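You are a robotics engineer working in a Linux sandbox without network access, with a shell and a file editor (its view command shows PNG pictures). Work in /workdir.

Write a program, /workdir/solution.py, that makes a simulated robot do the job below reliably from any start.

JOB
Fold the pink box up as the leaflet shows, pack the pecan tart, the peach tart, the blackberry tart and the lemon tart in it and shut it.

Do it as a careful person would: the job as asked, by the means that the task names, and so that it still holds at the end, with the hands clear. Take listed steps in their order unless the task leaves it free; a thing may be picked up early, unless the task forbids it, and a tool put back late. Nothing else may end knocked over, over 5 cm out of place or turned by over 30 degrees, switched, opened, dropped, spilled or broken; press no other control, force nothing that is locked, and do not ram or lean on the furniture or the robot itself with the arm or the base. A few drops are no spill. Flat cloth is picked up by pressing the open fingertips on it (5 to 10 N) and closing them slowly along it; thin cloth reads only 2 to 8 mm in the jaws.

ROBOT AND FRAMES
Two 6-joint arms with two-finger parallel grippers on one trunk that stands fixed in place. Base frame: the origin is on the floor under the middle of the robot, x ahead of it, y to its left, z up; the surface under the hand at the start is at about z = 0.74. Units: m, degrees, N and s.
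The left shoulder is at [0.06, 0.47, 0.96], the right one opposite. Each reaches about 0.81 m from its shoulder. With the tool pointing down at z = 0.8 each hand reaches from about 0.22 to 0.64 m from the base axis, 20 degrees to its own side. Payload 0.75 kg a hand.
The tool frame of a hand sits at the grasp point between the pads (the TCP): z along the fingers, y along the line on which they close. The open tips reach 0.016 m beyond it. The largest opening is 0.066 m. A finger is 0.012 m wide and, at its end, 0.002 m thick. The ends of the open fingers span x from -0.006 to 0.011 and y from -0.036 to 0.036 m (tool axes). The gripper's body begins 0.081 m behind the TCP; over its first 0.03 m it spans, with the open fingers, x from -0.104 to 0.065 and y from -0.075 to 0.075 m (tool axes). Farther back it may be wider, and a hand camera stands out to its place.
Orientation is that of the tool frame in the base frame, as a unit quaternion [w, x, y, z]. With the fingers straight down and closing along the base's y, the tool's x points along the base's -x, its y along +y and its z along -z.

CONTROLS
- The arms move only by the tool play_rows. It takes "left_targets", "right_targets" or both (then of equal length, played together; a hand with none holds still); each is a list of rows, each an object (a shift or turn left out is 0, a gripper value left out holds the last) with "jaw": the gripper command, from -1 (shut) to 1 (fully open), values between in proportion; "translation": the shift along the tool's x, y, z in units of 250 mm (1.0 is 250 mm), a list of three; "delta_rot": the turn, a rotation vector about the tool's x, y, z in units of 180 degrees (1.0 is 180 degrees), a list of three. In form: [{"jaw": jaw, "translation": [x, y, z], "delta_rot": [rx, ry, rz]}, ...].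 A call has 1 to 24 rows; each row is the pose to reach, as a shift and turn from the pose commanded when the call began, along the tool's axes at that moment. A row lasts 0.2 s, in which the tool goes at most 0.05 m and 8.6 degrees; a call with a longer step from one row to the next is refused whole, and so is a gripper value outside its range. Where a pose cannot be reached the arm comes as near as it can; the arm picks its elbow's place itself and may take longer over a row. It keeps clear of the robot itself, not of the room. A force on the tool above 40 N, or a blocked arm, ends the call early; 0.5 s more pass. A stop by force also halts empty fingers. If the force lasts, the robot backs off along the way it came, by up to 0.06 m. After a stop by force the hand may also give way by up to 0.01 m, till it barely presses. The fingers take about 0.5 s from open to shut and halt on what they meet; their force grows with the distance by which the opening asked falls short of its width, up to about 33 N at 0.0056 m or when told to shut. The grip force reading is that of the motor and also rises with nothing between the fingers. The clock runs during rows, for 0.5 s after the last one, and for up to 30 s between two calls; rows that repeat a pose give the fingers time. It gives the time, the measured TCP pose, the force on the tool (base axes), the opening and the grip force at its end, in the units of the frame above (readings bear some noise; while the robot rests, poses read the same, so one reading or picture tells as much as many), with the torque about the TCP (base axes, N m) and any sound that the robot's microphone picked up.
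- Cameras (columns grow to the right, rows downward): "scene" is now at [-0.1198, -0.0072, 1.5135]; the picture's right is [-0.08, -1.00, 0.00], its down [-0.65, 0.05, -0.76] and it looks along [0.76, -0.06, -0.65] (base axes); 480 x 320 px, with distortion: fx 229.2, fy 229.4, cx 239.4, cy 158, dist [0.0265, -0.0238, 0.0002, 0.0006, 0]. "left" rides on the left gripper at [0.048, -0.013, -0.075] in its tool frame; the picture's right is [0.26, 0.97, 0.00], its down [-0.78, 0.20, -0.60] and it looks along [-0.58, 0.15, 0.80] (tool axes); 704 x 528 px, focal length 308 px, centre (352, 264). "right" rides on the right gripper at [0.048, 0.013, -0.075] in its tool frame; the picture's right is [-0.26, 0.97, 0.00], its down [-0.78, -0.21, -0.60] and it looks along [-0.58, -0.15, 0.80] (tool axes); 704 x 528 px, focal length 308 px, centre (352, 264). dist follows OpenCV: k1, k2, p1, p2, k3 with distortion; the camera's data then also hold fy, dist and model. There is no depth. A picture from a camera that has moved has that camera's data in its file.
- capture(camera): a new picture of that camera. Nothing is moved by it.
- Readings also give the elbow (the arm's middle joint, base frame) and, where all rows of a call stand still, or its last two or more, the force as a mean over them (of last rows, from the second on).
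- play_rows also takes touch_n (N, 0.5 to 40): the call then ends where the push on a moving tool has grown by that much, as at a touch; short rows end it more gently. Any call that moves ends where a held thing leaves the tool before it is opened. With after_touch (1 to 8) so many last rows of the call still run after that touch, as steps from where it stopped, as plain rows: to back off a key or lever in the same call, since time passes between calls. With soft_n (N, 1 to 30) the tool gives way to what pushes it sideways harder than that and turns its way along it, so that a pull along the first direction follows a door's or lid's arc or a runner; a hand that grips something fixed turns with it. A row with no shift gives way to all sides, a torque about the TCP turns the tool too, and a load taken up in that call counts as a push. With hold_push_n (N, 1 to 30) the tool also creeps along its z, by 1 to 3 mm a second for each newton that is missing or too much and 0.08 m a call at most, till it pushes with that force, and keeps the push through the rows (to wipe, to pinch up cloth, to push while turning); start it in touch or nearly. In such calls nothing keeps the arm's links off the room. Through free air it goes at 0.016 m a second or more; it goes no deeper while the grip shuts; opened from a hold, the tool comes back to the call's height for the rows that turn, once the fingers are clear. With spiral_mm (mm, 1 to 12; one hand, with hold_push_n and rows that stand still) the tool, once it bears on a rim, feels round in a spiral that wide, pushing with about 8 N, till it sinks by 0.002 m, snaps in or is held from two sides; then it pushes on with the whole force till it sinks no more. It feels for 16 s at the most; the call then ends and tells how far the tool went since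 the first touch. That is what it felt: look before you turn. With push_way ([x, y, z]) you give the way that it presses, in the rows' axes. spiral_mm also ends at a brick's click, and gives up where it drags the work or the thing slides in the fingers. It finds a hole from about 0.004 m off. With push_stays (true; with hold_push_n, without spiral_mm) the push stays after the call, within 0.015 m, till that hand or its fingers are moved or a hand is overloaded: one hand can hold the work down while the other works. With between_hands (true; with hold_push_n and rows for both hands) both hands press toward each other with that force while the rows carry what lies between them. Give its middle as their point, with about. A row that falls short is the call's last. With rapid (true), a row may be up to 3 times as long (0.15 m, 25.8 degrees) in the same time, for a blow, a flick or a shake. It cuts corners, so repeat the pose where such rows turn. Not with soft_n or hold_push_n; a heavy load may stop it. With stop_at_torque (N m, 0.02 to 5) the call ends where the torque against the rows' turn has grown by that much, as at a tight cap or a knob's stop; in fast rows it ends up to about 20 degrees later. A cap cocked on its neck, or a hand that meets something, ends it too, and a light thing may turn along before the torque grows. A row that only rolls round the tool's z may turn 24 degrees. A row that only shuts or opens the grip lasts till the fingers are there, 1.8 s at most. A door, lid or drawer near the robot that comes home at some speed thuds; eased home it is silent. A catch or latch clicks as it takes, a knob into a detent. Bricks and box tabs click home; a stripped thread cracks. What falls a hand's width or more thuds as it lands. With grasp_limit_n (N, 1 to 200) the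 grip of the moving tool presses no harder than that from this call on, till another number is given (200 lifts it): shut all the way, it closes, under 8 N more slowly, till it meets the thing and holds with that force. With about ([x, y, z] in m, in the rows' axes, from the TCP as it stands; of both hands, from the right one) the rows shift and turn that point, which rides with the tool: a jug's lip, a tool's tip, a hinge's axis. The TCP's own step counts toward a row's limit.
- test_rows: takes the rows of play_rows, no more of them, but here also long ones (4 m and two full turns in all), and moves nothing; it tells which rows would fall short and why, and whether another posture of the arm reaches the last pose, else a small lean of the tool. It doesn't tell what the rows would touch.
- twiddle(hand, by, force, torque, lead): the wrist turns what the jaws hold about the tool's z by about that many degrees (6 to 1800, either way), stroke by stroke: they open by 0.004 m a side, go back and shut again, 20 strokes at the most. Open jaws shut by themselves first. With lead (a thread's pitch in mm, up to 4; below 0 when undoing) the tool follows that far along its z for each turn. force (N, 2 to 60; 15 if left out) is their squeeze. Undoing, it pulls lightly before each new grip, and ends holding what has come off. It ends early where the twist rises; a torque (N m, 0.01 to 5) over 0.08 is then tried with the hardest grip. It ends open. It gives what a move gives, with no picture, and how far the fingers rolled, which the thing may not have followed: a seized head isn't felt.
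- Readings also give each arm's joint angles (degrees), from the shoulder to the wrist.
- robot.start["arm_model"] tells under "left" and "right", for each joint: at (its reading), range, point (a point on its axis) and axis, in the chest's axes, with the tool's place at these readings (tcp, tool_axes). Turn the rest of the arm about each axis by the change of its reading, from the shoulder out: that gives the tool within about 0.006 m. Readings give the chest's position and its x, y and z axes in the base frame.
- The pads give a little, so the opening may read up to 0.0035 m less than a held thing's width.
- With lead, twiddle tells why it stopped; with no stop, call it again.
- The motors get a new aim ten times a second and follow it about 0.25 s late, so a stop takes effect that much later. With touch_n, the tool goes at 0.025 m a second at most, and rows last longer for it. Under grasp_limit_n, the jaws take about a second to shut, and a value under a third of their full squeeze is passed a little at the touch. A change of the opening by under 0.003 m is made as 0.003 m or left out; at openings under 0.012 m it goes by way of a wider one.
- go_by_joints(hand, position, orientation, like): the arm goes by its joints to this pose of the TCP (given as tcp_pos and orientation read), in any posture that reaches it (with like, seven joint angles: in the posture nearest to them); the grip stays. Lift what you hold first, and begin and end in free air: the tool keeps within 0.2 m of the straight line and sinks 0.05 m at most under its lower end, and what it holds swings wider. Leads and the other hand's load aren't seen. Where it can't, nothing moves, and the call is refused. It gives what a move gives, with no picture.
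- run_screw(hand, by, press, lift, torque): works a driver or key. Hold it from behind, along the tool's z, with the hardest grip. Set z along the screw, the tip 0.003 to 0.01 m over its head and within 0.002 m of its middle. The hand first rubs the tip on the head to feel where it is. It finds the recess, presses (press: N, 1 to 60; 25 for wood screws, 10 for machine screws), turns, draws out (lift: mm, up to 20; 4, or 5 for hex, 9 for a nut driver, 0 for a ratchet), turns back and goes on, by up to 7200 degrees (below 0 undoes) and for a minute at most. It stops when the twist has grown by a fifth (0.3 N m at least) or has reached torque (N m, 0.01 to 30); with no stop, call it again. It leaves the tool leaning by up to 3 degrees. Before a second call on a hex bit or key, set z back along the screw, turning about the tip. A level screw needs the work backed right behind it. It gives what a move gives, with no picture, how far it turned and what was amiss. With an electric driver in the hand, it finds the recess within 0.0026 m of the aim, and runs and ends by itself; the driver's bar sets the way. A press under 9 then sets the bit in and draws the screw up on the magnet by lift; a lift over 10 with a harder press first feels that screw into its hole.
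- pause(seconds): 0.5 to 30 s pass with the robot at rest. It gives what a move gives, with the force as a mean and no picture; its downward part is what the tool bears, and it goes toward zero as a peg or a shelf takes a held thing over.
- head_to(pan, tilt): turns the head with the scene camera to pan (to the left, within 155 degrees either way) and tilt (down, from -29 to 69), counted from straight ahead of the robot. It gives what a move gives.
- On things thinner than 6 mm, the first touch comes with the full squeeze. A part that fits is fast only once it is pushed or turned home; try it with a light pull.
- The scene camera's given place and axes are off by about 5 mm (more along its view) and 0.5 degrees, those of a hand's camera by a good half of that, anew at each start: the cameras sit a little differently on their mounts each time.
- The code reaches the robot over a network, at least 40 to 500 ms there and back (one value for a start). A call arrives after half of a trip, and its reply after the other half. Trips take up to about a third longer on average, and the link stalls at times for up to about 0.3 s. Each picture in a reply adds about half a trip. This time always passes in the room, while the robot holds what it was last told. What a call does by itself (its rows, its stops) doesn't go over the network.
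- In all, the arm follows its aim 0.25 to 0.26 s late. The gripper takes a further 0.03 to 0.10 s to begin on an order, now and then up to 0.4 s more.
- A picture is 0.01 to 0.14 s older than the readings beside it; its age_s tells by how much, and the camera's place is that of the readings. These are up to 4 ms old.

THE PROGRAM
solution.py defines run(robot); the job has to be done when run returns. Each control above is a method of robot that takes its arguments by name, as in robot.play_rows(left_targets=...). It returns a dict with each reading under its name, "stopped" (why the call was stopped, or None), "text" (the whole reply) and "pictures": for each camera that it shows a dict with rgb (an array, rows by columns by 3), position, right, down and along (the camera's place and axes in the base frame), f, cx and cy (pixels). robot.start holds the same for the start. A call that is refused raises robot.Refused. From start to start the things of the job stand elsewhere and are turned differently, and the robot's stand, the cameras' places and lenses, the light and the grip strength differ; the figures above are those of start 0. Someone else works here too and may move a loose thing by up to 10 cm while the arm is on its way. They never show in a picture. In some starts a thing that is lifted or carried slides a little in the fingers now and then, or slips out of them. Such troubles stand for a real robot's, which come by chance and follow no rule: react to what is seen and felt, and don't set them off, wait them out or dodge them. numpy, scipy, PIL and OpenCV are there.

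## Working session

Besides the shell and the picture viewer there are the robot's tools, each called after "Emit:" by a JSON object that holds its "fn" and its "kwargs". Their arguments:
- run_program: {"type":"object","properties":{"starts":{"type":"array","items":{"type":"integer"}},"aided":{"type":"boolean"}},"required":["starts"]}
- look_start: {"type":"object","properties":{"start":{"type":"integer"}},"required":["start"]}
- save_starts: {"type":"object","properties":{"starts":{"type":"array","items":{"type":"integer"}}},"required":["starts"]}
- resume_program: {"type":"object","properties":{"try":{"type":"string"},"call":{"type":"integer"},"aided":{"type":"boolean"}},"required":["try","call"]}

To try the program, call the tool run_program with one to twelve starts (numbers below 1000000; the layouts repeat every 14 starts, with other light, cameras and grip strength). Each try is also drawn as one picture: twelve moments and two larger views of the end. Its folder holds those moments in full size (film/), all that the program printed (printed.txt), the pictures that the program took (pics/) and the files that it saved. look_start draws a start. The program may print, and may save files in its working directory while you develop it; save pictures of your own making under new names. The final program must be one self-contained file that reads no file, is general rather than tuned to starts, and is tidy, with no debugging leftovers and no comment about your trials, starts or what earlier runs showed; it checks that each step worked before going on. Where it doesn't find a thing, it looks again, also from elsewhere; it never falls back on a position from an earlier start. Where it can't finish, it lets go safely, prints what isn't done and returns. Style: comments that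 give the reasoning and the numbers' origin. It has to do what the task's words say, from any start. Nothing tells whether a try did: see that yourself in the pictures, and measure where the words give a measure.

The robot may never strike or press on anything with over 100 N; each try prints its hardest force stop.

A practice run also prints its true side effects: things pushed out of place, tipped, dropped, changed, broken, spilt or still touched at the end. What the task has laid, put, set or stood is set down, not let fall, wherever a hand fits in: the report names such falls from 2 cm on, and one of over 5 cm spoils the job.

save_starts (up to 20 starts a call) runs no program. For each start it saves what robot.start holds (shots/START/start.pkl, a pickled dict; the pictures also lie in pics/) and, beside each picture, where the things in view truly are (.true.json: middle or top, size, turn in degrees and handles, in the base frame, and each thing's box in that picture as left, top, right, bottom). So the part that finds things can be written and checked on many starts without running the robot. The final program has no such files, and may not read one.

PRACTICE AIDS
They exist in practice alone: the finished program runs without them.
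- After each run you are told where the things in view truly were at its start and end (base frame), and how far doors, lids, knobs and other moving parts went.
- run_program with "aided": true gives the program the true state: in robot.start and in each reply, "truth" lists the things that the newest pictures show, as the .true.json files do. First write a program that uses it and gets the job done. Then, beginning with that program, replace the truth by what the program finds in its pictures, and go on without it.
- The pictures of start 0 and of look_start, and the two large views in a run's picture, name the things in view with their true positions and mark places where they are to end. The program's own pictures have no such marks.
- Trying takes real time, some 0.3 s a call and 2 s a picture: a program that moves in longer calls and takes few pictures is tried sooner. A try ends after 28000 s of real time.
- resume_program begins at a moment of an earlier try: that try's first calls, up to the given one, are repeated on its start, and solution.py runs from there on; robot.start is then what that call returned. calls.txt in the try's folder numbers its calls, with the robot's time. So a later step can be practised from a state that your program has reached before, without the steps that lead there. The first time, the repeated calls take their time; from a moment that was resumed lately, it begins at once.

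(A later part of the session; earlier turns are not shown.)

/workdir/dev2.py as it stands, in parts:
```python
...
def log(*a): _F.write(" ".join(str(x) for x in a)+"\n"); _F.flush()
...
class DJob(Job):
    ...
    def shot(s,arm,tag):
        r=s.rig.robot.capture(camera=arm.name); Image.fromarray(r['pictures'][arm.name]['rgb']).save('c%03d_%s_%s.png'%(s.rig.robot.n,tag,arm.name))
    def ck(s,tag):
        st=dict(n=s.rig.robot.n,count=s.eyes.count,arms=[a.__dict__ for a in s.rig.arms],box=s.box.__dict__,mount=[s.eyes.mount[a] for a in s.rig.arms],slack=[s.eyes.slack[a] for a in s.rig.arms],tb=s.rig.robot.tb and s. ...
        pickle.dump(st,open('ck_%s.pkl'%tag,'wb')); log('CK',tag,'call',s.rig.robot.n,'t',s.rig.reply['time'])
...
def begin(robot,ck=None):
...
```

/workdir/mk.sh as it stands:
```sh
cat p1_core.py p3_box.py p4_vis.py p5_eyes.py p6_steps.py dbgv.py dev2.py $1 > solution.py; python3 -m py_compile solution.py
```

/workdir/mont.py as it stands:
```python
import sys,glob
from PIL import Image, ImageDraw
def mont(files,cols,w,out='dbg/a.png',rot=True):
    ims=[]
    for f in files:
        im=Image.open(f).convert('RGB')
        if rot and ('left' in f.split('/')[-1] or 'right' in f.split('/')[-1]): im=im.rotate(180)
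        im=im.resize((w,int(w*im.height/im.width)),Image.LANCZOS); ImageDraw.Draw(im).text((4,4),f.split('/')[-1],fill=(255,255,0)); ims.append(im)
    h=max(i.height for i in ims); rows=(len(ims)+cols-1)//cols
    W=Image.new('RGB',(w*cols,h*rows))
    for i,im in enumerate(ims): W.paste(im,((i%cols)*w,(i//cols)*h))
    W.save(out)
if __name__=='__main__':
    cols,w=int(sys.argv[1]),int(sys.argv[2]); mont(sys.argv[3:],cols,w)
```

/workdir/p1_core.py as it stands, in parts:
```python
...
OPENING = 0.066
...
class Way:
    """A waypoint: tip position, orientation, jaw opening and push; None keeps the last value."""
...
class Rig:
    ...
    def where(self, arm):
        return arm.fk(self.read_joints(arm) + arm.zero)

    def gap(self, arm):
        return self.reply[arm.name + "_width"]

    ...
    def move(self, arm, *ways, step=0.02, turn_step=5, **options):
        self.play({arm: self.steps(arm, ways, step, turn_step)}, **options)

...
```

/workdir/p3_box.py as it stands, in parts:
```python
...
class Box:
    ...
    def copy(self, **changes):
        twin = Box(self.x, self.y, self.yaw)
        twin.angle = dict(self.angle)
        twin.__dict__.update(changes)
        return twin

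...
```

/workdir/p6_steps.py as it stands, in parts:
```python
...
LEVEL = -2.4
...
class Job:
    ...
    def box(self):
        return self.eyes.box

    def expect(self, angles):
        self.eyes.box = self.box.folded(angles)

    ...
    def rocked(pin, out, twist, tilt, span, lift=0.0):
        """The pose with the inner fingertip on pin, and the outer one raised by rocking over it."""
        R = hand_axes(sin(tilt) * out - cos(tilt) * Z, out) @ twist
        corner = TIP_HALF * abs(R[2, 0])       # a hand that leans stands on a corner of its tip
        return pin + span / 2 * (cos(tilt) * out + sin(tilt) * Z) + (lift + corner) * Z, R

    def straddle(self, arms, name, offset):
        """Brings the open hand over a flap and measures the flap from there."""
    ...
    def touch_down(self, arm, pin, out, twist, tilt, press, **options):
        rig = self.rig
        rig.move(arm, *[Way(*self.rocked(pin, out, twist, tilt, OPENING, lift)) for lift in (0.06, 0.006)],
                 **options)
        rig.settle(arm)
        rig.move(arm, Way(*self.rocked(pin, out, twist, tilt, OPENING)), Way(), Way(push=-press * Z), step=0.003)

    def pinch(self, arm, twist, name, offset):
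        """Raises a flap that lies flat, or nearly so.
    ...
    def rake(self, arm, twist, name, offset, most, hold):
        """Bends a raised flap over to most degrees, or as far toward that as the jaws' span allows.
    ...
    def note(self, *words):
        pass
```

```bash
cd /workdir; ls runs/029_start8/pics | head -20; ls runs/029_start8/pics | wc -l; sed -n 100,112p runs/029_start8/calls.txt | cut -c1-200
```

```text
130_left.json
130_left.png
132_left.json
132_left.png
144_left.json
144_left.png
155_left.json
155_left.png
167_left.json
167_left.png
178_left.json
178_left.png
189_left.json
189_left.png
201_left.json
201_left.png
16
100 185.1 s play_rows
101 185.2 s capture
102 189.7 s play_rows
103 189.8 s capture
104 191.6 s play_rows
105 192.6 s play_rows
106 193.6 s play_rows
107 195.4 s play_rows
108 199.4 s play_rows
109 201.5 s play_rows
110 205.1 s play_rows
111 207.5 s play_rows
112 208.7 s play_rows
```

```bash
cd /workdir; cat > e1.py <<'E'
def main(robot):
    j,_=begin(robot,'024_start8/ck_side-.pkl'); rig,eyes=j.rig,j.eyes; L,R=rig.arms
    for name,off in (('wing-',0.015),('flap',0.0)):
        arm,tw=j.straddle([L],name,off)
        pin,out,inset=j.pin(name,off)
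        j.touch_down(arm,pin,out,tw,LEVEL,15,grasp_limit_n=8)
        try:
            rig.move(arm, *[Way(*j.rocked(pin, out, tw, tilt, 0.0615), 0) for tilt in np.r_[[LEVEL] * 5, np.linspace(LEVEL, 0, 12)]])
            for t in (0,1,2,3,4,6,8,11,15):
                rig.move(arm,Way(*j.rocked(pin,out,tw,t,0.0615)),Way())
                if t in(0,2,4,8): j.shot(arm,'t%d'%t)
                j.note('%s t%d g%.1f T%s'%(name,t,rig.reply['left_grip_force'],rig.reply['left_wrist_torque']),arm)
                if rig.gap(arm)<0.045: break
        except Stopped as e: log(e)
        rig.move(arm,Way(push=0*Z)); p,Rr=rig.where(arm); rig.move(arm,Way(p+0.004*Z,Rr,OPENING),Way(),Way(),Way(p+0.07*Z),grasp_limit_n=200)
E
sh mk.sh e1.py
```

```text
(no output)
```

Emit:
{"fn": "resume_program", "kwargs": {"try": "024_start8", "call": 101, "aided": true}}

```text
start 8: the program ran to its end; ended at 242 s after 43 calls; force stops 0; side effects: none; picture: runs/030_start8/film.png
truly, at the start (base frame, m): pink box middle [0.445, 0.049, 0.741], turned 1.0 degrees; pecan tart middle [0.453, -0.267, 0.755], turned -179.0 degrees; pink box inside top [0.445, 0.051, 0.743], turned 1.0 degrees; peach tart middle [0.371, -0.269, 0.755], turned -142.0 degrees; blackberry tart middle [0.455, -0.357, 0.755], turned -105.0 degrees; lemon tart middle [0.373, -0.359, 0.755], turned -68.0 degrees; small baking sheet middle [0.413, -0.313, 0.744], turned -179.0 degrees; pink box left side middle [0.343, 0.048, 0.741], turned to -0.0 degrees (shut 90.0, open 0.0); pink box left front ear middle [0.344, -0.059, 0.741], turned to -0.0 degrees (shut 90.0, open 0.0); pink box left back ear middle [0.342, 0.155, 0.741], turned to 0.0 degrees (shut 90.0, open 0.0); pink box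 front wall middle [0.446, -0.058, 0.741], turned to -0.0 degrees (shut 90.0, open 0.0); pink box wall top middle [0.446, -0.087, 0.741], turned to -0.0 degrees (shut 90.0, open 0.0); pink box inner wall middle [0.446, -0.115, 0.741], turned to 0.0 degrees (shut 90.0, open 0.0); pink box back wall middle [0.444, 0.157, 0.741], turned to -0.0 degrees (shut 90.0, open 0.0); pink box left lid wing middle [0.351, 0.261, 0.741], turned to 0.0 degrees (shut 90.0, open 0.0); pink box right side middle [0.547, 0.05, 0.741], turned to -0.0 degrees (shut 90.0, open 0.0)
truly, at the end (base frame, m): pink box middle [0.479, 0.056, 0.742], turned 3.0 degrees; pecan tart middle [0.453, -0.267, 0.755], turned -179.0 degrees; pink box inside top [0.479, 0.058, 0.743], turned 3.0 degrees; peach tart middle [0.371, -0.269, 0.755], turned -142.0 degrees; blackberry tart middle [0.455, -0.357, 0.755], turned -105.0 degrees; lemon tart middle [0.373, -0.359, 0.755], turned -68.0 degrees; pink box lid flap middle [0.465, 0.362, 0.744], turned to 7.0 degrees (shut 90.0, open 0.0); pink box lid middle [0.47, 0.265, 0.741], turned to 0.1 degrees (shut 90.0, open 0.0); pink box right lid wing middle [0.561, 0.273, 0.742], turned to 0.6 degrees (shut 90.0, open 0.0); pink box left lid wing middle [0.378, 0.264, 0.742], turned to 0.2 degrees (shut 90.0, open 0.0); pink box back wall middle [0.474, 0.163, 0.742], turned to -0.1 degrees (shut 90.0, open 0.0); pink box left back ear middle [0.389, 0.159, 0.765], turned to -0.7 degrees (shut 90.0, open 0.0); pink box right back ear middle [0.576, 0.167, 0.742], turned to 0.3 degrees (shut 90.0, open 0.0); small baking sheet middle [0.413, -0.313, 0.744], turned -179.0 degrees; pink box left side middle [0.394, 0.052, 0.766], turned to 69.4 degrees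 (shut 90.0, open 0.0); pink box right side middle [0.581, 0.061, 0.742], turned to 0.4 degrees (shut 90.0, open 0.0)
truly, parts that move: pink box left side turns from 90 (shut) to 0 (open) degrees: -0 at the start, -0 to 69.9 on the way, 69.4 at the end; pink box left front ear turns from 90 (shut) to 0 (open) degrees: -0 at the start, -0.6 to -0 on the way, -0.6 at the end; pink box left back ear turns from 90 (shut) to 0 (open) degrees: 0 at the start, -0.7 to 0 on the way, -0.7 at the end; pink box front wall turns from 90 (shut) to 0 (open) degrees: -0 at the start, -0 to 0.2 on the way, 0.2 at the end; pink box wall top turns from 90 (shut) to 0 (open) degrees: -0 at the start, -0.1 to -0 on the way, -0.1 at the end; pink box inner wall turns from 90 (shut) to 0 (open) degrees: 0 at the start, -0.1 to 0 on the way, -0.1 at the end; pink box back wall turns from 90 (shut) to 0 (open) degrees: -0 at the start, -0.2 to -0 on the way, -0.1 at the end; pink box left lid wing turns from 90 (shut) to 0 (open) degrees: 0 at the start, 0 to 9.8 on the way, 0.2 at the end
```

```bash
cd /workdir; cut -c1-170 runs/030_start8/log.txt | head -34; python3 mont.py 4 400 runs/030_start8/c*.png
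```

```text
LOOK15 (479.9 56.3 1.9) S-=71 W-=-3 sup 78/81 sd 1.5 1.3 0.3 2.0 | true (482.0 53.0 2.0) 
#110 wing- t0 g7.4 T[-0.06, -0.62, 0.41] L e[-1.7 -0.3 -0.7] F[-7 -1 16] w59.7 (481.0 53.0 2.0) S-=70 W-=3
#111 wing- t1 g7.6 T[-0.03, -0.6, 0.39] L e[-1.7 -0.3 -0.9] F[-6  0 14] w59.7 (480.0 53.0 2.0) S-=70 W-=4
#113 wing- t2 g7.9 T[0.0, -0.69, 0.35] L e[-1.6 -0.1 -0.9] F[-7  1 16] w59.3 (480.0 53.0 2.0) S-=70 W-=6
#114 wing- t3 g7.7 T[0.01, -0.65, 0.35] L e[-1.7 -0.1 -1. ] F[-7 -1 15] w59.3 (480.0 53.0 2.0) S-=70 W-=7
#116 wing- t4 g7.4 T[-0.02, -0.7, 0.38] L e[-1.4 -0.2 -1.1] F[-7  0 15] w59.3 (480.0 53.0 2.0) S-=70 W-=8
#117 wing- t6 g7.4 T[-0.03, -0.67, 0.25] L e[-1.7 -0.1 -1.1] F[-6  0 14] w59.3 (480.0 53.0 2.0) S-=70 W-=10
#119 wing- t8 g0.7 T[-0.06, -0.36, -0.07] L e[ 1.6  1.  -1.7] F[-1 -2 11] w48.8 (479.0 54.0 2.0) S-=70
#120 wing- t11 g1.0 T[-0.11, -0.06, 0.03] L e[ 2.6  4.6 -4.1] F[ 1 -1  7] w21.1 (474.0 58.0 4.0) S-=70
LOOK16 (479.3 59.8 2.8) S-=71 W-=-3 sup 62/63 sd 2.0 1.2 0.3 1.7 | true (479.0 57.0 3.0) 
#131 flap t0 g9.1 T[-0.62, -0.13, -0.04] L e[-0.6  0.5 -0.8] F[-7  2 17] w61.2 (479.0 57.0 3.0) S-=69 FL=4
#132 flap t1 g8.5 T[-0.64, -0.16, -0.07] L e[-0.6  0.4 -0.9] F[-4  2 16] w61.2 (479.0 57.0 3.0) S-=69 FL=5
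#134 flap t2 g8.3 T[-0.6, -0.17, -0.02] L e[-0.7  0.  -1. ] F[-6  2 16] w61.2 (479.0 57.0 3.0) S-=69 FL=7
#135 flap t3 g8.4 T[-0.57, -0.15, -0.05] L e[-0.6  0.1 -1.1] F[-6  2 15] w61.2 (479.0 57.0 3.0) S-=69 FL=8
#137 flap t4 g7.3 T[-0.64, -0.13, -0.04] L e[-0.9 -0.  -0.9] F[-7  3 16] w60.8 (479.0 57.0 3.0) S-=69 FL=10
#138 flap t6 g7.1 T[-0.59, -0.18, -0.06] L e[-0.5  0.3 -1.1] F[-6  3 16] w60.8 (479.0 57.0 3.0) S-=69 FL=12
#140 flap t8 g7.2 T[-0.61, -0.14, -0.12] L e[-0.8  0.2 -1. ] F[-7  3 16] w60.5 (479.0 57.0 3.0) S-=69 FL=15
#141 flap t11 g5.7 T[-0.63, -0.12, -0.12] L e[-0.6  0.1 -0.9] F[-7  4 15] w60.1 (479.0 57.0 3.0) S-=69 FL=19
#142 flap t15 g8.8 T[-0.57, -0.04, -0.13] L e[-0.5 -0.1 -1.2] F[-7  4 17] w59.7 (479.0 57.0 3.0) S-=69 FL=24
```

View /workdir/dbg/a.png

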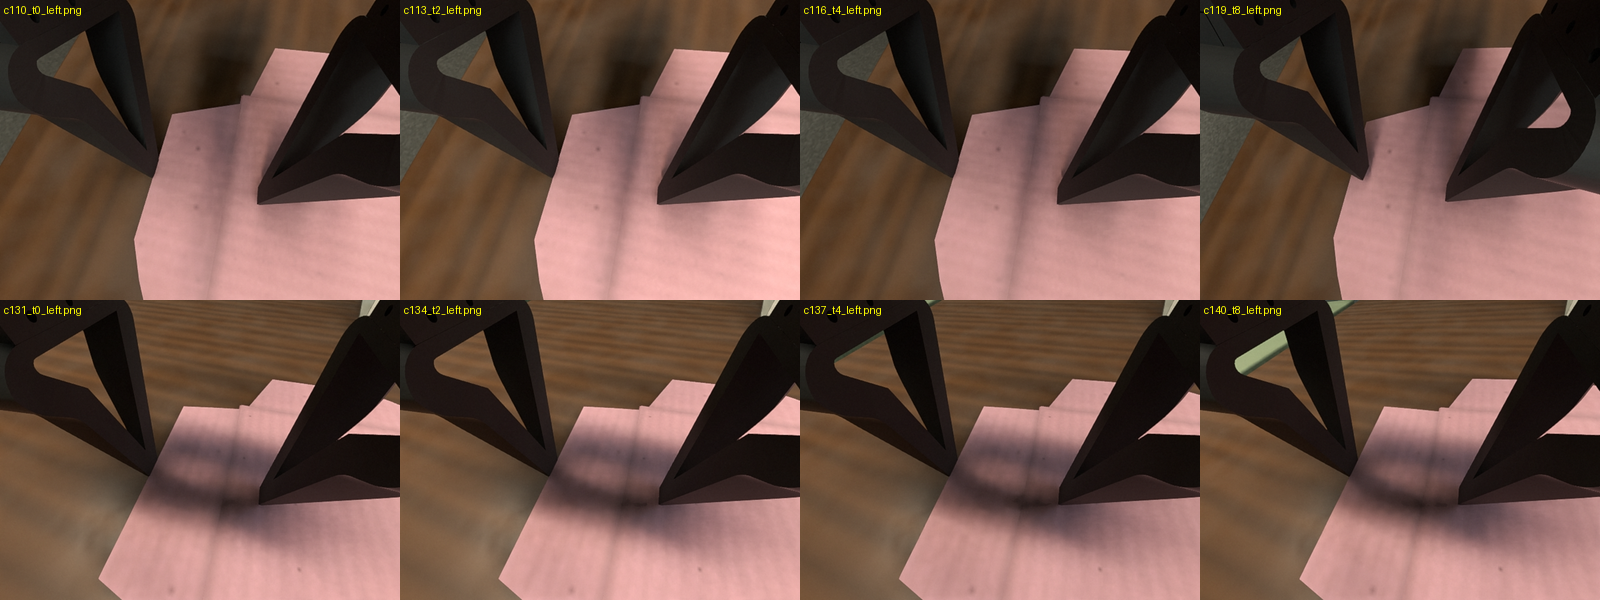

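```bash
cd /workdir; cat > e1.py <<'E'
def main(robot):
    j,_=begin(robot,'024_start8/ck_side-.pkl'); rig,eyes=j.rig,j.eyes; L,R=rig.arms
    name='wing-'
    for off,lim,press,ins in ((0.015,4,10,0),(0.015,14,24,0),(-0.012,8,15,0),(0.042,8,15,0),(0.015,8,15,0.009),(0.015,2.5,8,0)):
        j.expect({name:0})
        arm,tw=j.straddle([L],name,off); j.expect({name:0})
        pin,out,inset=j.pin(name,off); pin=pin+ins*out; sp=0.0615-ins
        j.touch_down(arm,pin,out,tw,LEVEL,press,grasp_limit_n=lim)
        o=''
        try:
            rig.move(arm, *[Way(*j.rocked(pin, out, tw, tilt, sp), 0) for tilt in np.r_[[LEVEL] * 12, np.linspace(LEVEL, 0, 10)]])
            for t in (0,4,8,13,20):
                rig.move(arm,Way(*j.rocked(pin,out,tw,t,sp)),turn_step=2)
                o+=' t%d:w%.1f g%.0f W%.1f'%(t,rig.gap(arm)*1000,rig.reply['left_grip_force'],rig.robot.tb.angle[name])
                if rig.gap(arm)<sp-0.008: break
        except Stopped as e: log(e)
        log(off,lim,press,ins,o)
        rig.move(arm,Way(push=0*Z,width=rig.gap(arm))); p,Rr=rig.where(arm); rig.move(arm,Way(p+0.004*Z,Rr),Way(width=OPENING),Way(),Way(p+0.07*Z),grasp_limit_n=200)
E
sh mk.sh e1.py
```

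```text
(no output)
```

Emit:
{"fn": "resume_program", "kwargs": {"try": "024_start8", "call": 101, "aided": true}}

```text
start 8: the program ran to its end; ended at 310 s after 77 calls; force stops 0; side effects: none; picture: runs/031_start8/film.png
truly, at the start (base frame, m): pink box middle [0.445, 0.049, 0.741], turned 1.0 degrees; pecan tart middle [0.453, -0.267, 0.755], turned -179.0 degrees; pink box inside top [0.445, 0.051, 0.743], turned 1.0 degrees; peach tart middle [0.371, -0.269, 0.755], turned -142.0 degrees; blackberry tart middle [0.455, -0.357, 0.755], turned -105.0 degrees; lemon tart middle [0.373, -0.359, 0.755], turned -68.0 degrees; small baking sheet middle [0.413, -0.313, 0.744], turned -179.0 degrees; pink box left side middle [0.343, 0.048, 0.741], turned to -0.0 degrees (shut 90.0, open 0.0); pink box left front ear middle [0.344, -0.059, 0.741], turned to -0.0 degrees (shut 90.0, open 0.0); pink box left back ear middle [0.342, 0.155, 0.741], turned to 0.0 degrees (shut 90.0, open 0.0); pink box front wall middle [0.446, -0.058, 0.741], turned to -0.0 degrees (shut 90.0, open 0.0); pink box wall top middle [0.446, -0.087, 0.741], turned to -0.0 degrees (shut 90.0, open 0.0); pink box inner wall middle [0.446, -0.115, 0.741], turned to 0.0 degrees (shut 90.0, open 0.0); pink box back wall middle [0.444, 0.157, 0.741], turned to -0.0 degrees (shut 90.0, open 0.0); pink box left lid wing middle [0.351, 0.261, 0.741], turned to 0.0 degrees (shut 90.0, open 0.0); pink box right side middle [0.547, 0.05, 0.741], turned to -0.0 degrees (shut 90.0, open 0.0)
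truly, at the end (base frame, m): pink box middle [0.481, 0.052, 0.742], turned 1.0 degrees; pecan tart middle [0.453, -0.267, 0.755], turned -179.0 degrees; pink box inside top [0.48, 0.054, 0.743], turned 1.0 degrees; peach tart middle [0.371, -0.269, 0.755], turned -142.0 degrees; blackberry tart middle [0.455, -0.357, 0.755], turned -105.0 degrees; lemon tart middle [0.373, -0.359, 0.755], turned -68.0 degrees; pink box left lid wing middle [0.385, 0.262, 0.749], turned to 22.3 degrees (shut 90.0, open 0.0); pink box lid middle [0.475, 0.261, 0.741], turned to 0.0 degrees (shut 90.0, open 0.0); pink box left back ear middle [0.392, 0.157, 0.765], turned to -0.7 degrees (shut 90.0, open 0.0); pink box lid flap middle [0.473, 0.359, 0.742], turned to 0.2 degrees (shut 90.0, open 0.0); pink box back wall middle [0.478, 0.159, 0.742], turned to -0.0 degrees (shut 90.0, open 0.0); pink box right lid wing middle [0.567, 0.267, 0.742], turned to 0.6 degrees (shut 90.0, open 0.0); pink box left side middle [0.395, 0.05, 0.766], turned to 69.3 degrees (shut 90.0, open 0.0); pink box right back ear middle [0.58, 0.162, 0.742], turned to 0.3 degrees (shut 90.0, open 0.0); small baking sheet middle [0.413, -0.313, 0.744], turned -179.0 degrees; pink box right side middle [0.583, 0.055, 0.742], turned to 0.5 degrees (shut 90.0, open 0.0)
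truly, parts that move: pink box left side turns from 90 (shut) to 0 (open) degrees: -0 at the start, -0 to 69.9 on the way, 69.3 at the end; pink box left front ear turns from 90 (shut) to 0 (open) degrees: -0 at the start, -0.6 to -0 on the way, -0.6 at the end; pink box left back ear turns from 90 (shut) to 0 (open) degrees: 0 at the start, -0.7 to 0 on the way, -0.7 at the end; pink box front wall turns from 90 (shut) to 0 (open) degrees: -0 at the start, -0 to 0.2 on the way, 0.2 at the end; pink box wall top turns from 90 (shut) to 0 (open) degrees: -0 at the start, -0.1 to -0 on the way, -0.1 at the end; pink box inner wall turns from 90 (shut) to 0 (open) degrees: 0 at the start, -0.1 to 0 on the way, -0.1 at the end; pink box back wall turns from 90 (shut) to 0 (open) degrees: -0 at the start, -0.2 to -0 on the way, -0 at the end; pink box left lid wing turns from 90 (shut) to 0 (open) degrees: 0 at the start, 0 to 45.7 on the way, 22.3 at the end
```

```bash
cd /workdir; cut -c1-190 runs/031_start8/log.txt | head -34
```

```text
LOOK15 (480.1 56.3 2.0) S-=71 W-=-3 sup 78/80 sd 1.5 1.3 0.3 1.9 | true (482.0 53.0 2.0) 
0.015 4 10 0  t0:w60.1 g4 W2.8 t4:w60.1 g4 W7.6 t8:w41.7 g0 W0.3
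LOOK16 (477.1 57.8 3.0) S-=71 W-=-3 sup 82/83 sd 1.5 1.4 0.3 1.9 | true (479.0 54.0 3.0) 
0.015 14 24 0  t0:w58.5 g13 W3.0 t4:w58.5 g12 W7.6 t8:w58.1 g13 W11.9 t13:w49.9 g0 W2.2
LOOK17 (474.6 58.3 3.4) S-=71 W-=1 sup 82/84 sd 1.4 1.3 0.3 1.6 | true (475.0 55.0 3.0) W-=2
-0.012 8 15 0  t0:w60.5 g8 W6.2 t4:w60.5 g7 W11.5 t8:w60.1 g6 W16.9 t13:w59.3 g9 W24.5 t20:w58.1 g5 W33.5
LOOK18 (474.5 58.0 3.4) S-=71 W-=7 sup 63/63 sd 1.7 1.3 0.3 2.8 | true (475.0 54.0 3.0) W-=12
0.042 8 15 0  t0:w59.7 g6 W15.0 t4:w58.9 g9 W21.3 t8:w58.1 g7 W26.2 t13:w57.3 g8 W34.0 t20:w55.0 g6 W43.4
LOOK19 (478.7 57.2 2.9) S-=71 W-=16 sup 61/62 sd 1.7 1.4 0.3 1.9 | true (478.0 53.0 3.0) W-=19
0.015 8 15 0.009  t0:w47.6 g10 W22.1 t4:w46.4 g6 W26.9 t8:w45.6 g8 W31.8 t13:w45.2 g6 W37.7 t20:w43.7 g7 W45.7
LOOK20 (480.7 56.7 2.0) S-=71 W-=18 sup 62/63 sd 1.7 1.4 0.3 1.8 | true (480.0 52.0 2.0) W-=21
0.015 2.5 8 0  t0:w50.7 g3 W25.3
```

```bash
cd /workdir; cat > e1.py <<'E'
def main(robot):
    j,_=begin(robot,'024_start8/ck_side-.pkl'); rig,eyes=j.rig,j.eyes; L,R=rig.arms
    name='wing-'; seq=[(140,1),(160,2),(175,5),(175,25)]
    for k in range(9):
        off=[-0.012,0.042][k%2] if j.box.angle[name]<5 else 0.02
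        arm,tw=j.straddle([L],name,off)
        if j.box.angle[name]<42: j.pinch(arm,tw,name,off)
        elif seq: j.rake(arm,tw,name,off,*seq.pop(0))
        else: break
    j.ck('wing')
E
sh mk.sh e1.py
```

```text
(no output)
```

Emit:
{"fn": "resume_program", "kwargs": {"try": "024_start8", "call": 101, "aided": true}}

```text
start 8: the program ran to its end; ended at 369 s after 100 calls; force stops 0; side effects: none; picture: runs/032_start8/film.png
truly, at the start (base frame, m): pink box middle [0.445, 0.049, 0.741], turned 1.0 degrees; pecan tart middle [0.453, -0.267, 0.755], turned -179.0 degrees; pink box inside top [0.445, 0.051, 0.743], turned 1.0 degrees; peach tart middle [0.371, -0.269, 0.755], turned -142.0 degrees; blackberry tart middle [0.455, -0.357, 0.755], turned -105.0 degrees; lemon tart middle [0.373, -0.359, 0.755], turned -68.0 degrees; small baking sheet middle [0.413, -0.313, 0.744], turned -179.0 degrees; pink box left side middle [0.343, 0.048, 0.741], turned to -0.0 degrees (shut 90.0, open 0.0); pink box left front ear middle [0.344, -0.059, 0.741], turned to -0.0 degrees (shut 90.0, open 0.0); pink box left back ear middle [0.342, 0.155, 0.741], turned to 0.0 degrees (shut 90.0, open 0.0); pink box front wall middle [0.446, -0.058, 0.741], turned to -0.0 degrees (shut 90.0, open 0.0); pink box wall top middle [0.446, -0.087, 0.741], turned to -0.0 degrees (shut 90.0, open 0.0); pink box inner wall middle [0.446, -0.115, 0.741], turned to 0.0 degrees (shut 90.0, open 0.0); pink box back wall middle [0.444, 0.157, 0.741], turned to -0.0 degrees (shut 90.0, open 0.0); pink box left lid wing middle [0.351, 0.261, 0.741], turned to 0.0 degrees (shut 90.0, open 0.0); pink box right side middle [0.547, 0.05, 0.741], turned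 to -0.0 degrees (shut 90.0, open 0.0)
truly, at the end (base frame, m): pink box middle [0.491, 0.066, 0.742], turned 8.0 degrees; pecan tart middle [0.453, -0.267, 0.755], turned -179.0 degrees; pink box inside top [0.491, 0.067, 0.743], turned 8.0 degrees; peach tart middle [0.371, -0.269, 0.755], turned -142.0 degrees; blackberry tart middle [0.455, -0.357, 0.755], turned -105.0 degrees; lemon tart middle [0.373, -0.359, 0.755], turned -68.0 degrees; pink box left lid wing middle [0.384, 0.265, 0.759], turned to 66.0 degrees (shut 90.0, open 0.0); pink box lid middle [0.463, 0.273, 0.741], turned to 0.0 degrees (shut 90.0, open 0.0); pink box left back ear middle [0.392, 0.16, 0.765], turned to -0.6 degrees (shut 90.0, open 0.0); pink box lid flap middle [0.45, 0.369, 0.742], turned to 1.0 degrees (shut 90.0, open 0.0); pink box back wall middle [0.477, 0.172, 0.742], turned to -0.0 degrees (shut 90.0, open 0.0); pink box right lid wing middle [0.554, 0.289, 0.742], turned to 1.0 degrees (shut 90.0, open 0.0); pink box left side middle [0.406, 0.054, 0.765], turned to 68.5 degrees (shut 90.0, open 0.0); pink box right back ear middle [0.578, 0.185, 0.742], turned to 0.0 degrees (shut 90.0, open 0.0); small baking sheet middle [0.413, -0.313, 0.744], turned -179.0 degrees; pink box right side middle [0.593, 0.079, 0.742], turned to 0.3 degrees (shut 90.0, open 0.0)
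truly, parts that move: pink box left side turns from 90 (shut) to 0 (open) degrees: -0 at the start, -0 to 69.9 on the way, 68.5 at the end; pink box left front ear turns from 90 (shut) to 0 (open) degrees: -0 at the start, -0.6 to -0 on the way, -0.5 at the end; pink box left back ear turns from 90 (shut) to 0 (open) degrees: 0 at the start, -0.7 to 0 on the way, -0.6 at the end; pink box front wall turns from 90 (shut) to 0 (open) degrees: -0 at the start, -0 to 0.2 on the way, 0.1 at the end; pink box wall top turns from 90 (shut) to 0 (open) degrees: -0 at the start, -0.1 to -0 on the way, -0.1 at the end; pink box inner wall turns from 90 (shut) to 0 (open) degrees: 0 at the start, -0.1 to 0 on the way, -0.1 at the end; pink box back wall turns from 90 (shut) to 0 (open) degrees: -0 at the start, -0.2 to -0 on the way, -0 at the end; pink box left lid wing turns from 90 (shut) to 0 (open) degrees: 0 at the start, 0 to 115.5 on the way, 66 at the end
```

```bash
cd /workdir; cut -c1-150 runs/032_start8/log.txt | grep -v " down " | head -44
```

```text
LOOK15 (479.4 56.4 1.8) S-=71 W-=-3 sup 93/102 sd 1.3 1.3 0.3 1.7 | true (482.0 53.0 2.0) 
#108 pinch L e[-1.9  1.2 -0.8] F[-7  1 14] w57.3 (481.0 52.0 2.0) S-=70 W-=3
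#109 t10 f11 w61 L e[ 2.6  3.2 -2.3] F[ 2 -1 10] w42.1 (478.0 54.0 3.0) S-=70
LOOK16 (471.0 62.1 5.0) S-=71 sup 110/114 sd 1.5 1.4 0.3 1.5 | true (473.0 58.0 5.0) 
LOOK17 (472.4 62.0 5.1) S-=71 sup 65/65 sd 1.9 1.4 0.3 2.3 | true (473.0 58.0 5.0) 
#120 pinch L e[-0.7 -1.2 -0.2] F[-4  1 11] w61.2 (472.0 59.0 5.0) S-=70 W-=4
#121 t10 f14 w61 L e[ 3.3  0.7 -1.7] F[ 0 -1  7] w45.6 (470.0 60.0 6.0) S-=70
LOOK18 (465.7 65.8 6.6) S-=71 W-=84 sup 17/60 sd 2.6 1.8 0.5 10.0 | true (465.0 63.0 8.0) 
#131 most 140 inset 34 last 24.2 L e[-4.2 -1.6 -0.2] F[-10   2  14] w22.6 (464.0 62.0 8.0) S-=70
LOOK19 (468.9 67.0 8.1) S-=71 sup 74/75 sd 2.0 1.3 0.3 2.1 | true (469.0 64.0 8.0) 
#140 pinch L e[-1.1  1.5 -0.5] F[-6  3 14] w60.5 (469.0 64.0 8.0) S-=69 W-=4
#141 t10 f15 w61 L e[ 1.6  1.6 -0.8] F[-5  3 15] w59.7 (469.0 64.0 8.0) S-=69 W-=19
#142 t21 f30 w59 L e[ 5.4  1.9 -3.4] F[-3  2 10] w44.5 (467.0 64.0 8.0) S-=69 W-=3
LOOK20 (467.1 68.5 8.8) S-=71 W-=2 sup 68/69 sd 1.9 1.4 0.3 2.2 | true (467.0 64.0 9.0) W-=3
#151 pinch L e[-0.9  1.4 -0.5] F[-5  3 14] w59.7 (466.0 65.0 9.0) S-=69 W-=6
#152 t10 f16 w60 L e[ 1.1  1.4 -0.5] F[-5  2 11] w59.3 (466.0 65.0 9.0) S-=69 W-=20
#153 t21 f31 w59 L e[ 3.8  2.6 -3.2] F[-1  0  5] w41.0 (464.0 66.0 9.0) S-=69 W-=4
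LOOK21 (462.9 70.0 9.9) S-=71 W-=3 sup 69/70 sd 1.9 1.4 0.3 2.2 | true (464.0 66.0 10.0) W-=4
#162 pinch L e[-1.6 -0.6 -0.5] F[-4  3 10] w59.7 (463.0 66.0 10.0) S-=69 W-=8
#163 t10 f18 w60 L e[ 1.7 -0.5 -0.7] F[-6  3 14] w58.5 (463.0 66.0 10.0) S-=69 W-=22
#164 t21 f33 w59 L e[ 0.8 -0.5 -1.2] F[-4  0 16] w54.6 (463.0 66.0 10.0) S-=69 W-=35
#165 t32 f48 w57 L e[-1.5 -0.8 -1.8] F[-9  2 17] w49.9 (463.0 66.0 10.0) S-=69 W-=47
#166 t41 f60 w54 L e[-3.9 -1.2 -2.2] F[-12   0  23] w45.6 (463.0 66.0 10.0) S-=69 W-=56
LOOK22 (467.0 71.5 10.1) S-=71 W-=23 sup 65/66 sd 1.6 1.4 0.3 1.7 | true (466.0 67.0 10.0) W-=26
#175 pinch L e[ 0.4  0.4 -0.7] F[-6  4 18] w57.3 (466.0 67.0 10.0) S-=69 W-=30 FL=1
#176 t11 f40 w58 L e[ 1.8  0.4 -1. ] F[-5  3 17] w53.8 (466.0 67.0 10.0) S-=69 W-=48 FL=1
#177 t21 f55 w55 L e[ 1.5  0.3 -1.5] F[-6  2 16] w49.1 (466.0 67.0 10.0) S-=69 W-=63 FL=1
#178 t31 f70 w51 L e[-0.6  0.  -2.4] F[-7  2 16] w41.7 (466.0 67.0 10.0) S-=69 W-=75 FL=1
#179 t40 f85 w47 L e[-0.1 -0.  -4.8] F[-8  1 16] w30.8 (466.0 67.0 10.0) S-=69 W-=98 FL=1
LOOK23 (468.6 67.3 11.2) S-=71 W-=56 sup 69/70 sd 1.8 1.3 0.3 0.8 | true (469.0 64.0 11.0) W-=57
#189 most 156 inset 34 last 17.4 L e[-5.4 -1.9  0.1] F[-10   2  16] w17.2 (473.0 63.0 9.0) S-=69 W-=116 FL=1
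LOOK24 (480.3 69.4 9.9) S-=71 W-=65 sup 59/63 sd 1.8 1.4 0.3 1.1 | true (480.0 65.0 9.0) W-=66
#199 most 156 inset 34 last 17.4 L e[-4.2 -0.7  0.3] F[-9  1 15] w17.2 (485.0 63.0 7.0) S-=69 W-=114 FL=1
CK wing call 201 t 369.2
```

```bash
cd /workdir; cat > e1.py <<'E'
def main(robot):
    j,_=begin(robot,'032_start8/ck_wing.pkl'); rig,eyes=j.rig,j.eyes; L,R=rig.arms
    name='wing-'; off=0.02
    for hold in (1,30):
        arm,tw=j.straddle([L],name,off)
        pin,out,inset=j.pin(name,off); pin=pin-0.006*out
        def way(tilt, span, lift=0.0): return Way(*j.rocked(pin, out, tw, tilt, span, lift), span)
        j.touch_down(arm,pin,out,tw,0,14)
        rig.move(arm,way(25,0.06),way(45,0.06),step=0.004); j.note('t45',arm)
        for sp in (0.05,0.042,0.036,0.03,0.025,0.02):
            rig.move(arm,way(45,sp),Way(),step=0.003); j.note('sp%d T%s'%(sp*1000,rig.reply['left_grip_force']),arm)
        rig.reply=rig.robot.pause(seconds=hold)
        rig.move(arm,way(45,0.06),way(25,0.064),way(0,OPENING),Way(push=0*Z),step=0.006); j.note('back',arm)
        rig.move(arm, way(0, OPENING, 0.07)); j.note('up',arm)
        rig.reply=rig.robot.pause(seconds=20); rig.move(arm,Way()); j.note('later',arm)
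        j.expect({name:rig.robot.tb.angle[name]})
E
sh mk.sh e1.py
```

```text
(no output)
```

Emit:
{"fn": "resume_program", "kwargs": {"try": "032_start8", "call": 201, "aided": true}}

```text
start 8: the program ran to its end; ended at 485 s after 35 calls; force stops 0; side effects: none; picture: runs/033_start8/film.png
truly, at the start (base frame, m): pink box middle [0.445, 0.049, 0.741], turned 1.0 degrees; pecan tart middle [0.453, -0.267, 0.755], turned -179.0 degrees; pink box inside top [0.445, 0.051, 0.743], turned 1.0 degrees; peach tart middle [0.371, -0.269, 0.755], turned -142.0 degrees; blackberry tart middle [0.455, -0.357, 0.755], turned -105.0 degrees; lemon tart middle [0.373, -0.359, 0.755], turned -68.0 degrees; small baking sheet middle [0.413, -0.313, 0.744], turned -179.0 degrees; pink box left side middle [0.343, 0.048, 0.741], turned to -0.0 degrees (shut 90.0, open 0.0); pink box left front ear middle [0.344, -0.059, 0.741], turned to -0.0 degrees (shut 90.0, open 0.0); pink box left back ear middle [0.342, 0.155, 0.741], turned to 0.0 degrees (shut 90.0, open 0.0); pink box front wall middle [0.446, -0.058, 0.741], turned to -0.0 degrees (shut 90.0, open 0.0); pink box wall top middle [0.446, -0.087, 0.741], turned to -0.0 degrees (shut 90.0, open 0.0); pink box inner wall middle [0.446, -0.115, 0.741], turned to 0.0 degrees (shut 90.0, open 0.0); pink box back wall middle [0.444, 0.157, 0.741], turned to -0.0 degrees (shut 90.0, open 0.0); pink box left lid wing middle [0.351, 0.261, 0.741], turned to 0.0 degrees (shut 90.0, open 0.0); pink box right side middle [0.547, 0.05, 0.741], turned to -0.0 degrees (shut 90.0, open 0.0)
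truly, at the end (base frame, m): pink box middle [0.5, 0.069, 0.742], turned 9.0 degrees; pecan tart middle [0.453, -0.267, 0.755], turned -179.0 degrees; pink box inside top [0.5, 0.071, 0.743], turned 9.0 degrees; peach tart middle [0.371, -0.269, 0.755], turned -142.0 degrees; blackberry tart middle [0.455, -0.357, 0.755], turned -105.0 degrees; lemon tart middle [0.373, -0.359, 0.755], turned -68.0 degrees; pink box left lid wing middle [0.377, 0.265, 0.749], turned to 22.9 degrees (shut 90.0, open 0.0); pink box lid middle [0.466, 0.276, 0.741], turned to 0.0 degrees (shut 90.0, open 0.0); pink box lid flap middle [0.45, 0.372, 0.742], turned to 1.2 degrees (shut 90.0, open 0.0); pink box left back ear middle [0.397, 0.161, 0.765], turned to -0.6 degrees (shut 90.0, open 0.0); pink box back wall middle [0.483, 0.175, 0.742], turned to -0.0 degrees (shut 90.0, open 0.0); pink box right lid wing middle [0.556, 0.294, 0.742], turned to 1.1 degrees (shut 90.0, open 0.0); pink box right back ear middle [0.583, 0.191, 0.742], turned to 0.1 degrees (shut 90.0, open 0.0); pink box left side middle [0.415, 0.055, 0.765], turned to 68.1 degrees (shut 90.0, open 0.0); pink box right side middle [0.601, 0.086, 0.742], turned to 0.2 degrees (shut 90.0, open 0.0); small baking sheet middle [0.413, -0.313, 0.744], turned -179.0 degrees
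truly, parts that move: pink box left side turns from 90 (shut) to 0 (open) degrees: -0 at the start, -0 to 69.9 on the way, 68.1 at the end; pink box left front ear turns from 90 (shut) to 0 (open) degrees: -0 at the start, -0.6 to -0 on the way, -0.5 at the end; pink box left back ear turns from 90 (shut) to 0 (open) degrees: 0 at the start, -0.7 to 0 on the way, -0.6 at the end; pink box front wall turns from 90 (shut) to 0 (open) degrees: -0 at the start, -0 to 0.2 on the way, 0.1 at the end; pink box wall top turns from 90 (shut) to 0 (open) degrees: -0 at the start, -0.1 to -0 on the way, -0.1 at the end; pink box inner wall turns from 90 (shut) to 0 (open) degrees: 0 at the start, -0.1 to 0 on the way, -0.1 at the end; pink box back wall turns from 90 (shut) to 0 (open) degrees: -0 at the start, -0.2 to -0 on the way, -0 at the end; pink box left lid wing turns from 90 (shut) to 0 (open) degrees: 0 at the start, 0 to 115.5 on the way, 22.9 at the end
```

```bash
cd /workdir; cut -c1-150 runs/033_start8/log.txt | grep -v " down " | head -44
```

```text
LOOK25 (486.9 70.8 10.6) S-=71 W-=84 sup 27/48 sd 2.3 1.7 0.4 1.3 | true (491.0 66.0 8.0) W-=66
#208 t45 L e[ 1.5 -0.5 -0.1] F[-9  1 23] w60.1 (491.0 66.0 8.0) S-=68 W+=1 W-=66 FL=1
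#209 sp50 T0.1 L e[ 1.4 -0.3 -0.7] F[-11   2  23] w47.2 (491.0 66.0 8.0) S-=68 W+=1 W-=66 FL=1
#210 sp42 T0.1 L e[ 0.6  0.1 -0.5] F[-11   2  22] w39.4 (491.0 66.0 8.0) S-=68 W+=1 W-=66 FL=1
#211 sp36 T0.0 L e[ 0.5  0.2 -0.8] F[-12   2  24] w32.4 (490.0 66.0 8.0) S-=68 W+=1 W-=66 FL=1
#212 sp30 T0.0 L e[ 0.3  0.3 -0.6] F[-11   2  23] w26.5 (490.0 66.0 8.0) S-=68 W+=1 W-=66 FL=1
#213 sp25 T0.0 L e[-1.   0.5  0.6] F[-14   3  26] w26.1 (490.0 66.0 8.0) S-=68 W+=1 W-=66 FL=1
#214 sp20 T0.0 L e[-0.7  0.4 -0.6] F[-12   2  22] w17.2 (489.0 66.0 8.0) S-=68 W+=1 W-=66 FL=1
#216 back L e[ 0.5  1.4 -0.1] F[ 5 -3 -5] w65.1 (494.0 69.0 9.0) S-=68 W+=1 W-=66 FL=1
#217 up L e[ 0.7 -0.7  1.2] F[ 0  0 -5] w65.1 (494.0 69.0 9.0) S-=68 W+=1 W-=66 FL=1
#219 later L e[ 3.1 -2.8  5.4] F[ 1  0 -2] w65.1 (494.0 69.0 9.0) S-=68 W+=1 W-=66 FL=1
LOOK26 (494.3 72.1 9.0) S-=71 W-=65 sup 60/63 sd 1.8 1.4 0.3 0.7 | true (494.0 69.0 9.0) W-=66
#225 t45 L e[ 0.3  1.2 -0.3] F[-11   3  19] w58.5 (494.0 69.0 9.0) S-=68 W+=1 W-=72 FL=1
#226 sp50 T0.0 L e[-0.2  1.7 -0.4] F[-13   2  19] w48.0 (493.0 69.0 9.0) S-=68 W+=1 W-=66 FL=1
#227 sp42 T0.0 L e[-0.2  1.8 -0.6] F[-5  0 21] w39.4 (493.0 69.0 9.0) S-=68 W+=1 W-=66 FL=1
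#228 sp36 T0.0 L e[-0.6  1.5 -0.4] F[-14   2  20] w33.5 (493.0 69.0 9.0) S-=68 W+=1 W-=66 FL=1
#229 sp30 T0.1 L e[-0.8  1.8 -0.8] F[-14   4  19] w26.9 (493.0 69.0 9.0) S-=68 W+=1 W-=66 FL=1
#230 sp25 T0.0 L e[-1.   1.6 -0.7] F[-13   2  20] w22.2 (493.0 69.0 9.0) S-=68 W+=1 W-=66 FL=1
#231 sp20 T0.1 L e[-1.3  1.7 -0.2] F[-14   2  21] w17.5 (493.0 69.0 9.0) S-=68 W+=1 W-=66 FL=1
#233 back L e[1.3 0.9 2.4] F[ 4 -2 -3] w64.0 (500.0 69.0 9.0) S-=68 W+=1 W-=5 FL=1
#234 up L e[ 1.2 -0.6  2.6] F[ 0  1 -4] w64.0 (500.0 69.0 9.0) S-=68 W+=1 W-=23 FL=1
#236 later L e[ 2.9 -3.3  7.2] F[ 2 -1 -3] w64.0 (500.0 69.0 9.0) S-=68 W+=1 W-=23 FL=1
```

```bash
cd /workdir; python3 - <<'E'
s=open('e1.py').read()
s=s.replace("rig.move(arm,way(25,0.06),way(45,0.06),step=0.004)","rig.move(arm,way(22,0.06),way(30,0.046),way(45,0.038),step=0.004)").replace("(0.05,0.042,0.036,0.03,0.025,0.02)","(0.034,0.03,0.025,0.02,0.016)")
s=s.replace("way(45,0.06),way(25,0.064),way(0,OPENING)","way(45,0.036),way(30,0.046),way(15,0.064),way(0,OPENING)")
s=s.replace("        pin,out,inset=j.pin","        j.eyes.box=rig.robot.tb.copy(y=rig.robot.tb.y+0.0035)\n        pin,out,inset=j.pin")
open('e1.py','w').write(s)
E
sh mk.sh e1.py
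```

```text
(no output)
```

Emit:
{"fn": "resume_program", "kwargs": {"try": "032_start8", "call": 201, "aided": true}}

```text
start 8: the program ran to its end; ended at 488 s after 34 calls; force stops 0; side effects: none; picture: runs/034_start8/film.png
truly, at the start (base frame, m): pink box middle [0.445, 0.049, 0.741], turned 1.0 degrees; pecan tart middle [0.453, -0.267, 0.755], turned -179.0 degrees; pink box inside top [0.445, 0.051, 0.743], turned 1.0 degrees; peach tart middle [0.371, -0.269, 0.755], turned -142.0 degrees; blackberry tart middle [0.455, -0.357, 0.755], turned -105.0 degrees; lemon tart middle [0.373, -0.359, 0.755], turned -68.0 degrees; small baking sheet middle [0.413, -0.313, 0.744], turned -179.0 degrees; pink box left side middle [0.343, 0.048, 0.741], turned to -0.0 degrees (shut 90.0, open 0.0); pink box left front ear middle [0.344, -0.059, 0.741], turned to -0.0 degrees (shut 90.0, open 0.0); pink box left back ear middle [0.342, 0.155, 0.741], turned to 0.0 degrees (shut 90.0, open 0.0); pink box front wall middle [0.446, -0.058, 0.741], turned to -0.0 degrees (shut 90.0, open 0.0); pink box wall top middle [0.446, -0.087, 0.741], turned to -0.0 degrees (shut 90.0, open 0.0); pink box inner wall middle [0.446, -0.115, 0.741], turned to 0.0 degrees (shut 90.0, open 0.0); pink box back wall middle [0.444, 0.157, 0.741], turned to -0.0 degrees (shut 90.0, open 0.0); pink box left lid wing middle [0.351, 0.261, 0.741], turned to 0.0 degrees (shut 90.0, open 0.0); pink box right side middle [0.547, 0.05, 0.741], turned to -0.0 degrees (shut 90.0, open 0.0)
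truly, at the end (base frame, m): pink box middle [0.498, 0.068, 0.742], turned 8.0 degrees; pecan tart middle [0.453, -0.267, 0.755], turned -179.0 degrees; pink box inside top [0.498, 0.07, 0.743], turned 8.0 degrees; peach tart middle [0.371, -0.269, 0.755], turned -142.0 degrees; blackberry tart middle [0.455, -0.357, 0.755], turned -105.0 degrees; lemon tart middle [0.373, -0.359, 0.755], turned -68.0 degrees; pink box left lid wing middle [0.398, 0.269, 0.761], turned to 95.0 degrees (shut 90.0, open 0.0); pink box lid middle [0.468, 0.275, 0.741], turned to 0.1 degrees (shut 90.0, open 0.0); pink box lid flap middle [0.454, 0.372, 0.742], turned to 1.2 degrees (shut 90.0, open 0.0); pink box left back ear middle [0.398, 0.162, 0.765], turned to -0.6 degrees (shut 90.0, open 0.0); pink box back wall middle [0.483, 0.175, 0.742], turned to -0.2 degrees (shut 90.0, open 0.0); pink box right lid wing middle [0.559, 0.292, 0.742], turned to 1.2 degrees (shut 90.0, open 0.0); pink box right back ear middle [0.584, 0.189, 0.742], turned to -0.1 degrees (shut 90.0, open 0.0); pink box left side middle [0.413, 0.056, 0.765], turned to 68.2 degrees (shut 90.0, open 0.0); small baking sheet middle [0.413, -0.313, 0.744], turned -179.0 degrees; pink box right side middle [0.599, 0.083, 0.742], turned to 0.1 degrees (shut 90.0, open 0.0)
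truly, parts that move: pink box left side turns from 90 (shut) to 0 (open) degrees: -0 at the start, -0 to 68.5 on the way, 68.2 at the end; pink box left front ear turns from 90 (shut) to 0 (open) degrees: -0 at the start, -0 to -0 on the way, -0 at the end; pink box left back ear turns from 90 (shut) to 0 (open) degrees: 0 at the start, -0.6 to 0 on the way, -0.6 at the end; pink box front wall turns from 90 (shut) to 0 (open) degrees: -0 at the start, -0 to -0 on the way, -0 at the end; pink box wall top turns from 90 (shut) to 0 (open) degrees: -0 at the start, -0 to -0 on the way, -0 at the end; pink box inner wall turns from 90 (shut) to 0 (open) degrees: 0 at the start, 0 to 0 on the way, 0 at the end; pink box back wall turns from 90 (shut) to 0 (open) degrees: -0 at the start, -0.2 to -0 on the way, -0.2 at the end; pink box left lid wing turns from 90 (shut) to 0 (open) degrees: 0 at the start, 0 to 159.7 on the way, 95 at the end
```

```bash
cd /workdir; cut -c1-150 runs/034_start8/log.txt | grep -v " down " | head -44
```

```text
LOOK25 (486.8 71.0 10.6) S-=71 W-=84 sup 27/45 sd 2.3 1.7 0.4 1.3 | true (491.0 66.0 8.0) W-=66
#208 t45 L e[-1.8 -0.8 -0. ] F[-14   3  26] w37.4 (491.0 65.0 8.0) S-=68 W+=1 W-=120 FL=1
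#209 sp34 T0.1 L e[-1.5 -0.7 -0.9] F[-12   2  22] w31.2 (491.0 65.0 8.0) S-=68 W+=1 W-=128 FL=1
#210 sp30 T0.1 L e[-1.7 -0.8 -0.9] F[-14   3  25] w27.7 (491.0 65.0 8.0) S-=68 W+=1 W-=133 FL=1
#211 sp25 T0.0 L e[-1.7 -0.9 -0.8] F[-13   2  23] w22.6 (491.0 65.0 8.0) S-=68 W+=1 W-=142 FL=1
#212 sp20 T0.0 L e[-2.  -0.6 -0.6] F[-14   2  24] w17.9 (491.0 65.0 8.0) S-=68 W+=1 W-=152 FL=1
#213 sp16 T0.0 L e[-1.8 -0.5 -0.6] F[-13   2  24] w14.0 (491.0 65.0 8.0) S-=68 W+=1 W-=159 FL=1
#215 back L e[-0.5  1.2 -0.2] F[ 5 -2 -4] w64.0 (495.0 68.0 8.0) S-=68 W+=1 W-=91 FL=1
#216 up L e[0.3 0.6 0. ] F[ 0  0 -5] w64.0 (495.0 68.0 8.0) S-=68 W+=1 W-=91 FL=1
#218 later L e[ 2.1 -1.3  4.9] F[ 2 -1 -2] w64.0 (495.0 68.0 8.0) S-=68 W+=1 W-=91 FL=1
LOOK26 (493.8 71.5 8.2) S-=68 W+=1 W-=90 FL=1 sup 36/38 sd 1.6 1.5 0.3 10.0 | true (495.0 68.0 8.0) W-=91
#225 t45 L e[-4.1  0.6 -0.1] F[-11   0  24] w37.8 (494.0 68.0 8.0) S-=68 W+=1 W-=120 FL=1
#226 sp34 T0.0 L e[-3.5  0.6 -0.9] F[-9  0 24] w30.4 (494.0 68.0 8.0) S-=68 W+=1 W-=128 FL=1
#227 sp30 T0.0 L e[-3.8  0.6 -1.5] F[-10   0  22] w27.7 (494.0 68.0 8.0) S-=68 W+=1 W-=134 FL=1
#228 sp25 T0.0 L e[-3.9  1.  -1.2] F[-13  -1  23] w22.6 (494.0 68.0 8.0) S-=68 W+=1 W-=144 FL=1
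#229 sp20 T0.1 L e[-3.6  1.5 -1.5] F[-11   1  24] w17.2 (494.0 68.0 8.0) S-=68 W+=1 W-=155 FL=1
#230 sp16 T0.0 L e[-3.2  1.4 -0.4] F[-11  -1  24] w14.0 (494.0 68.0 8.0) S-=68 W+=1 W-=160 FL=1
#232 back L e[-0.1  0.9 -0.1] F[ 3 -2 -5] w63.6 (498.0 68.0 8.0) S-=68 W+=1 W-=95 FL=1
#233 up L e[-0.3  0.8 -0.5] F[ 0  0 -5] w63.6 (498.0 68.0 8.0) S-=68 W+=1 W-=95 FL=1
#235 later L e[ 2.2 -0.2  4.2] F[ 2 -2 -3] w63.6 (498.0 68.0 8.0) S-=68 W+=1 W-=95 FL=1
```

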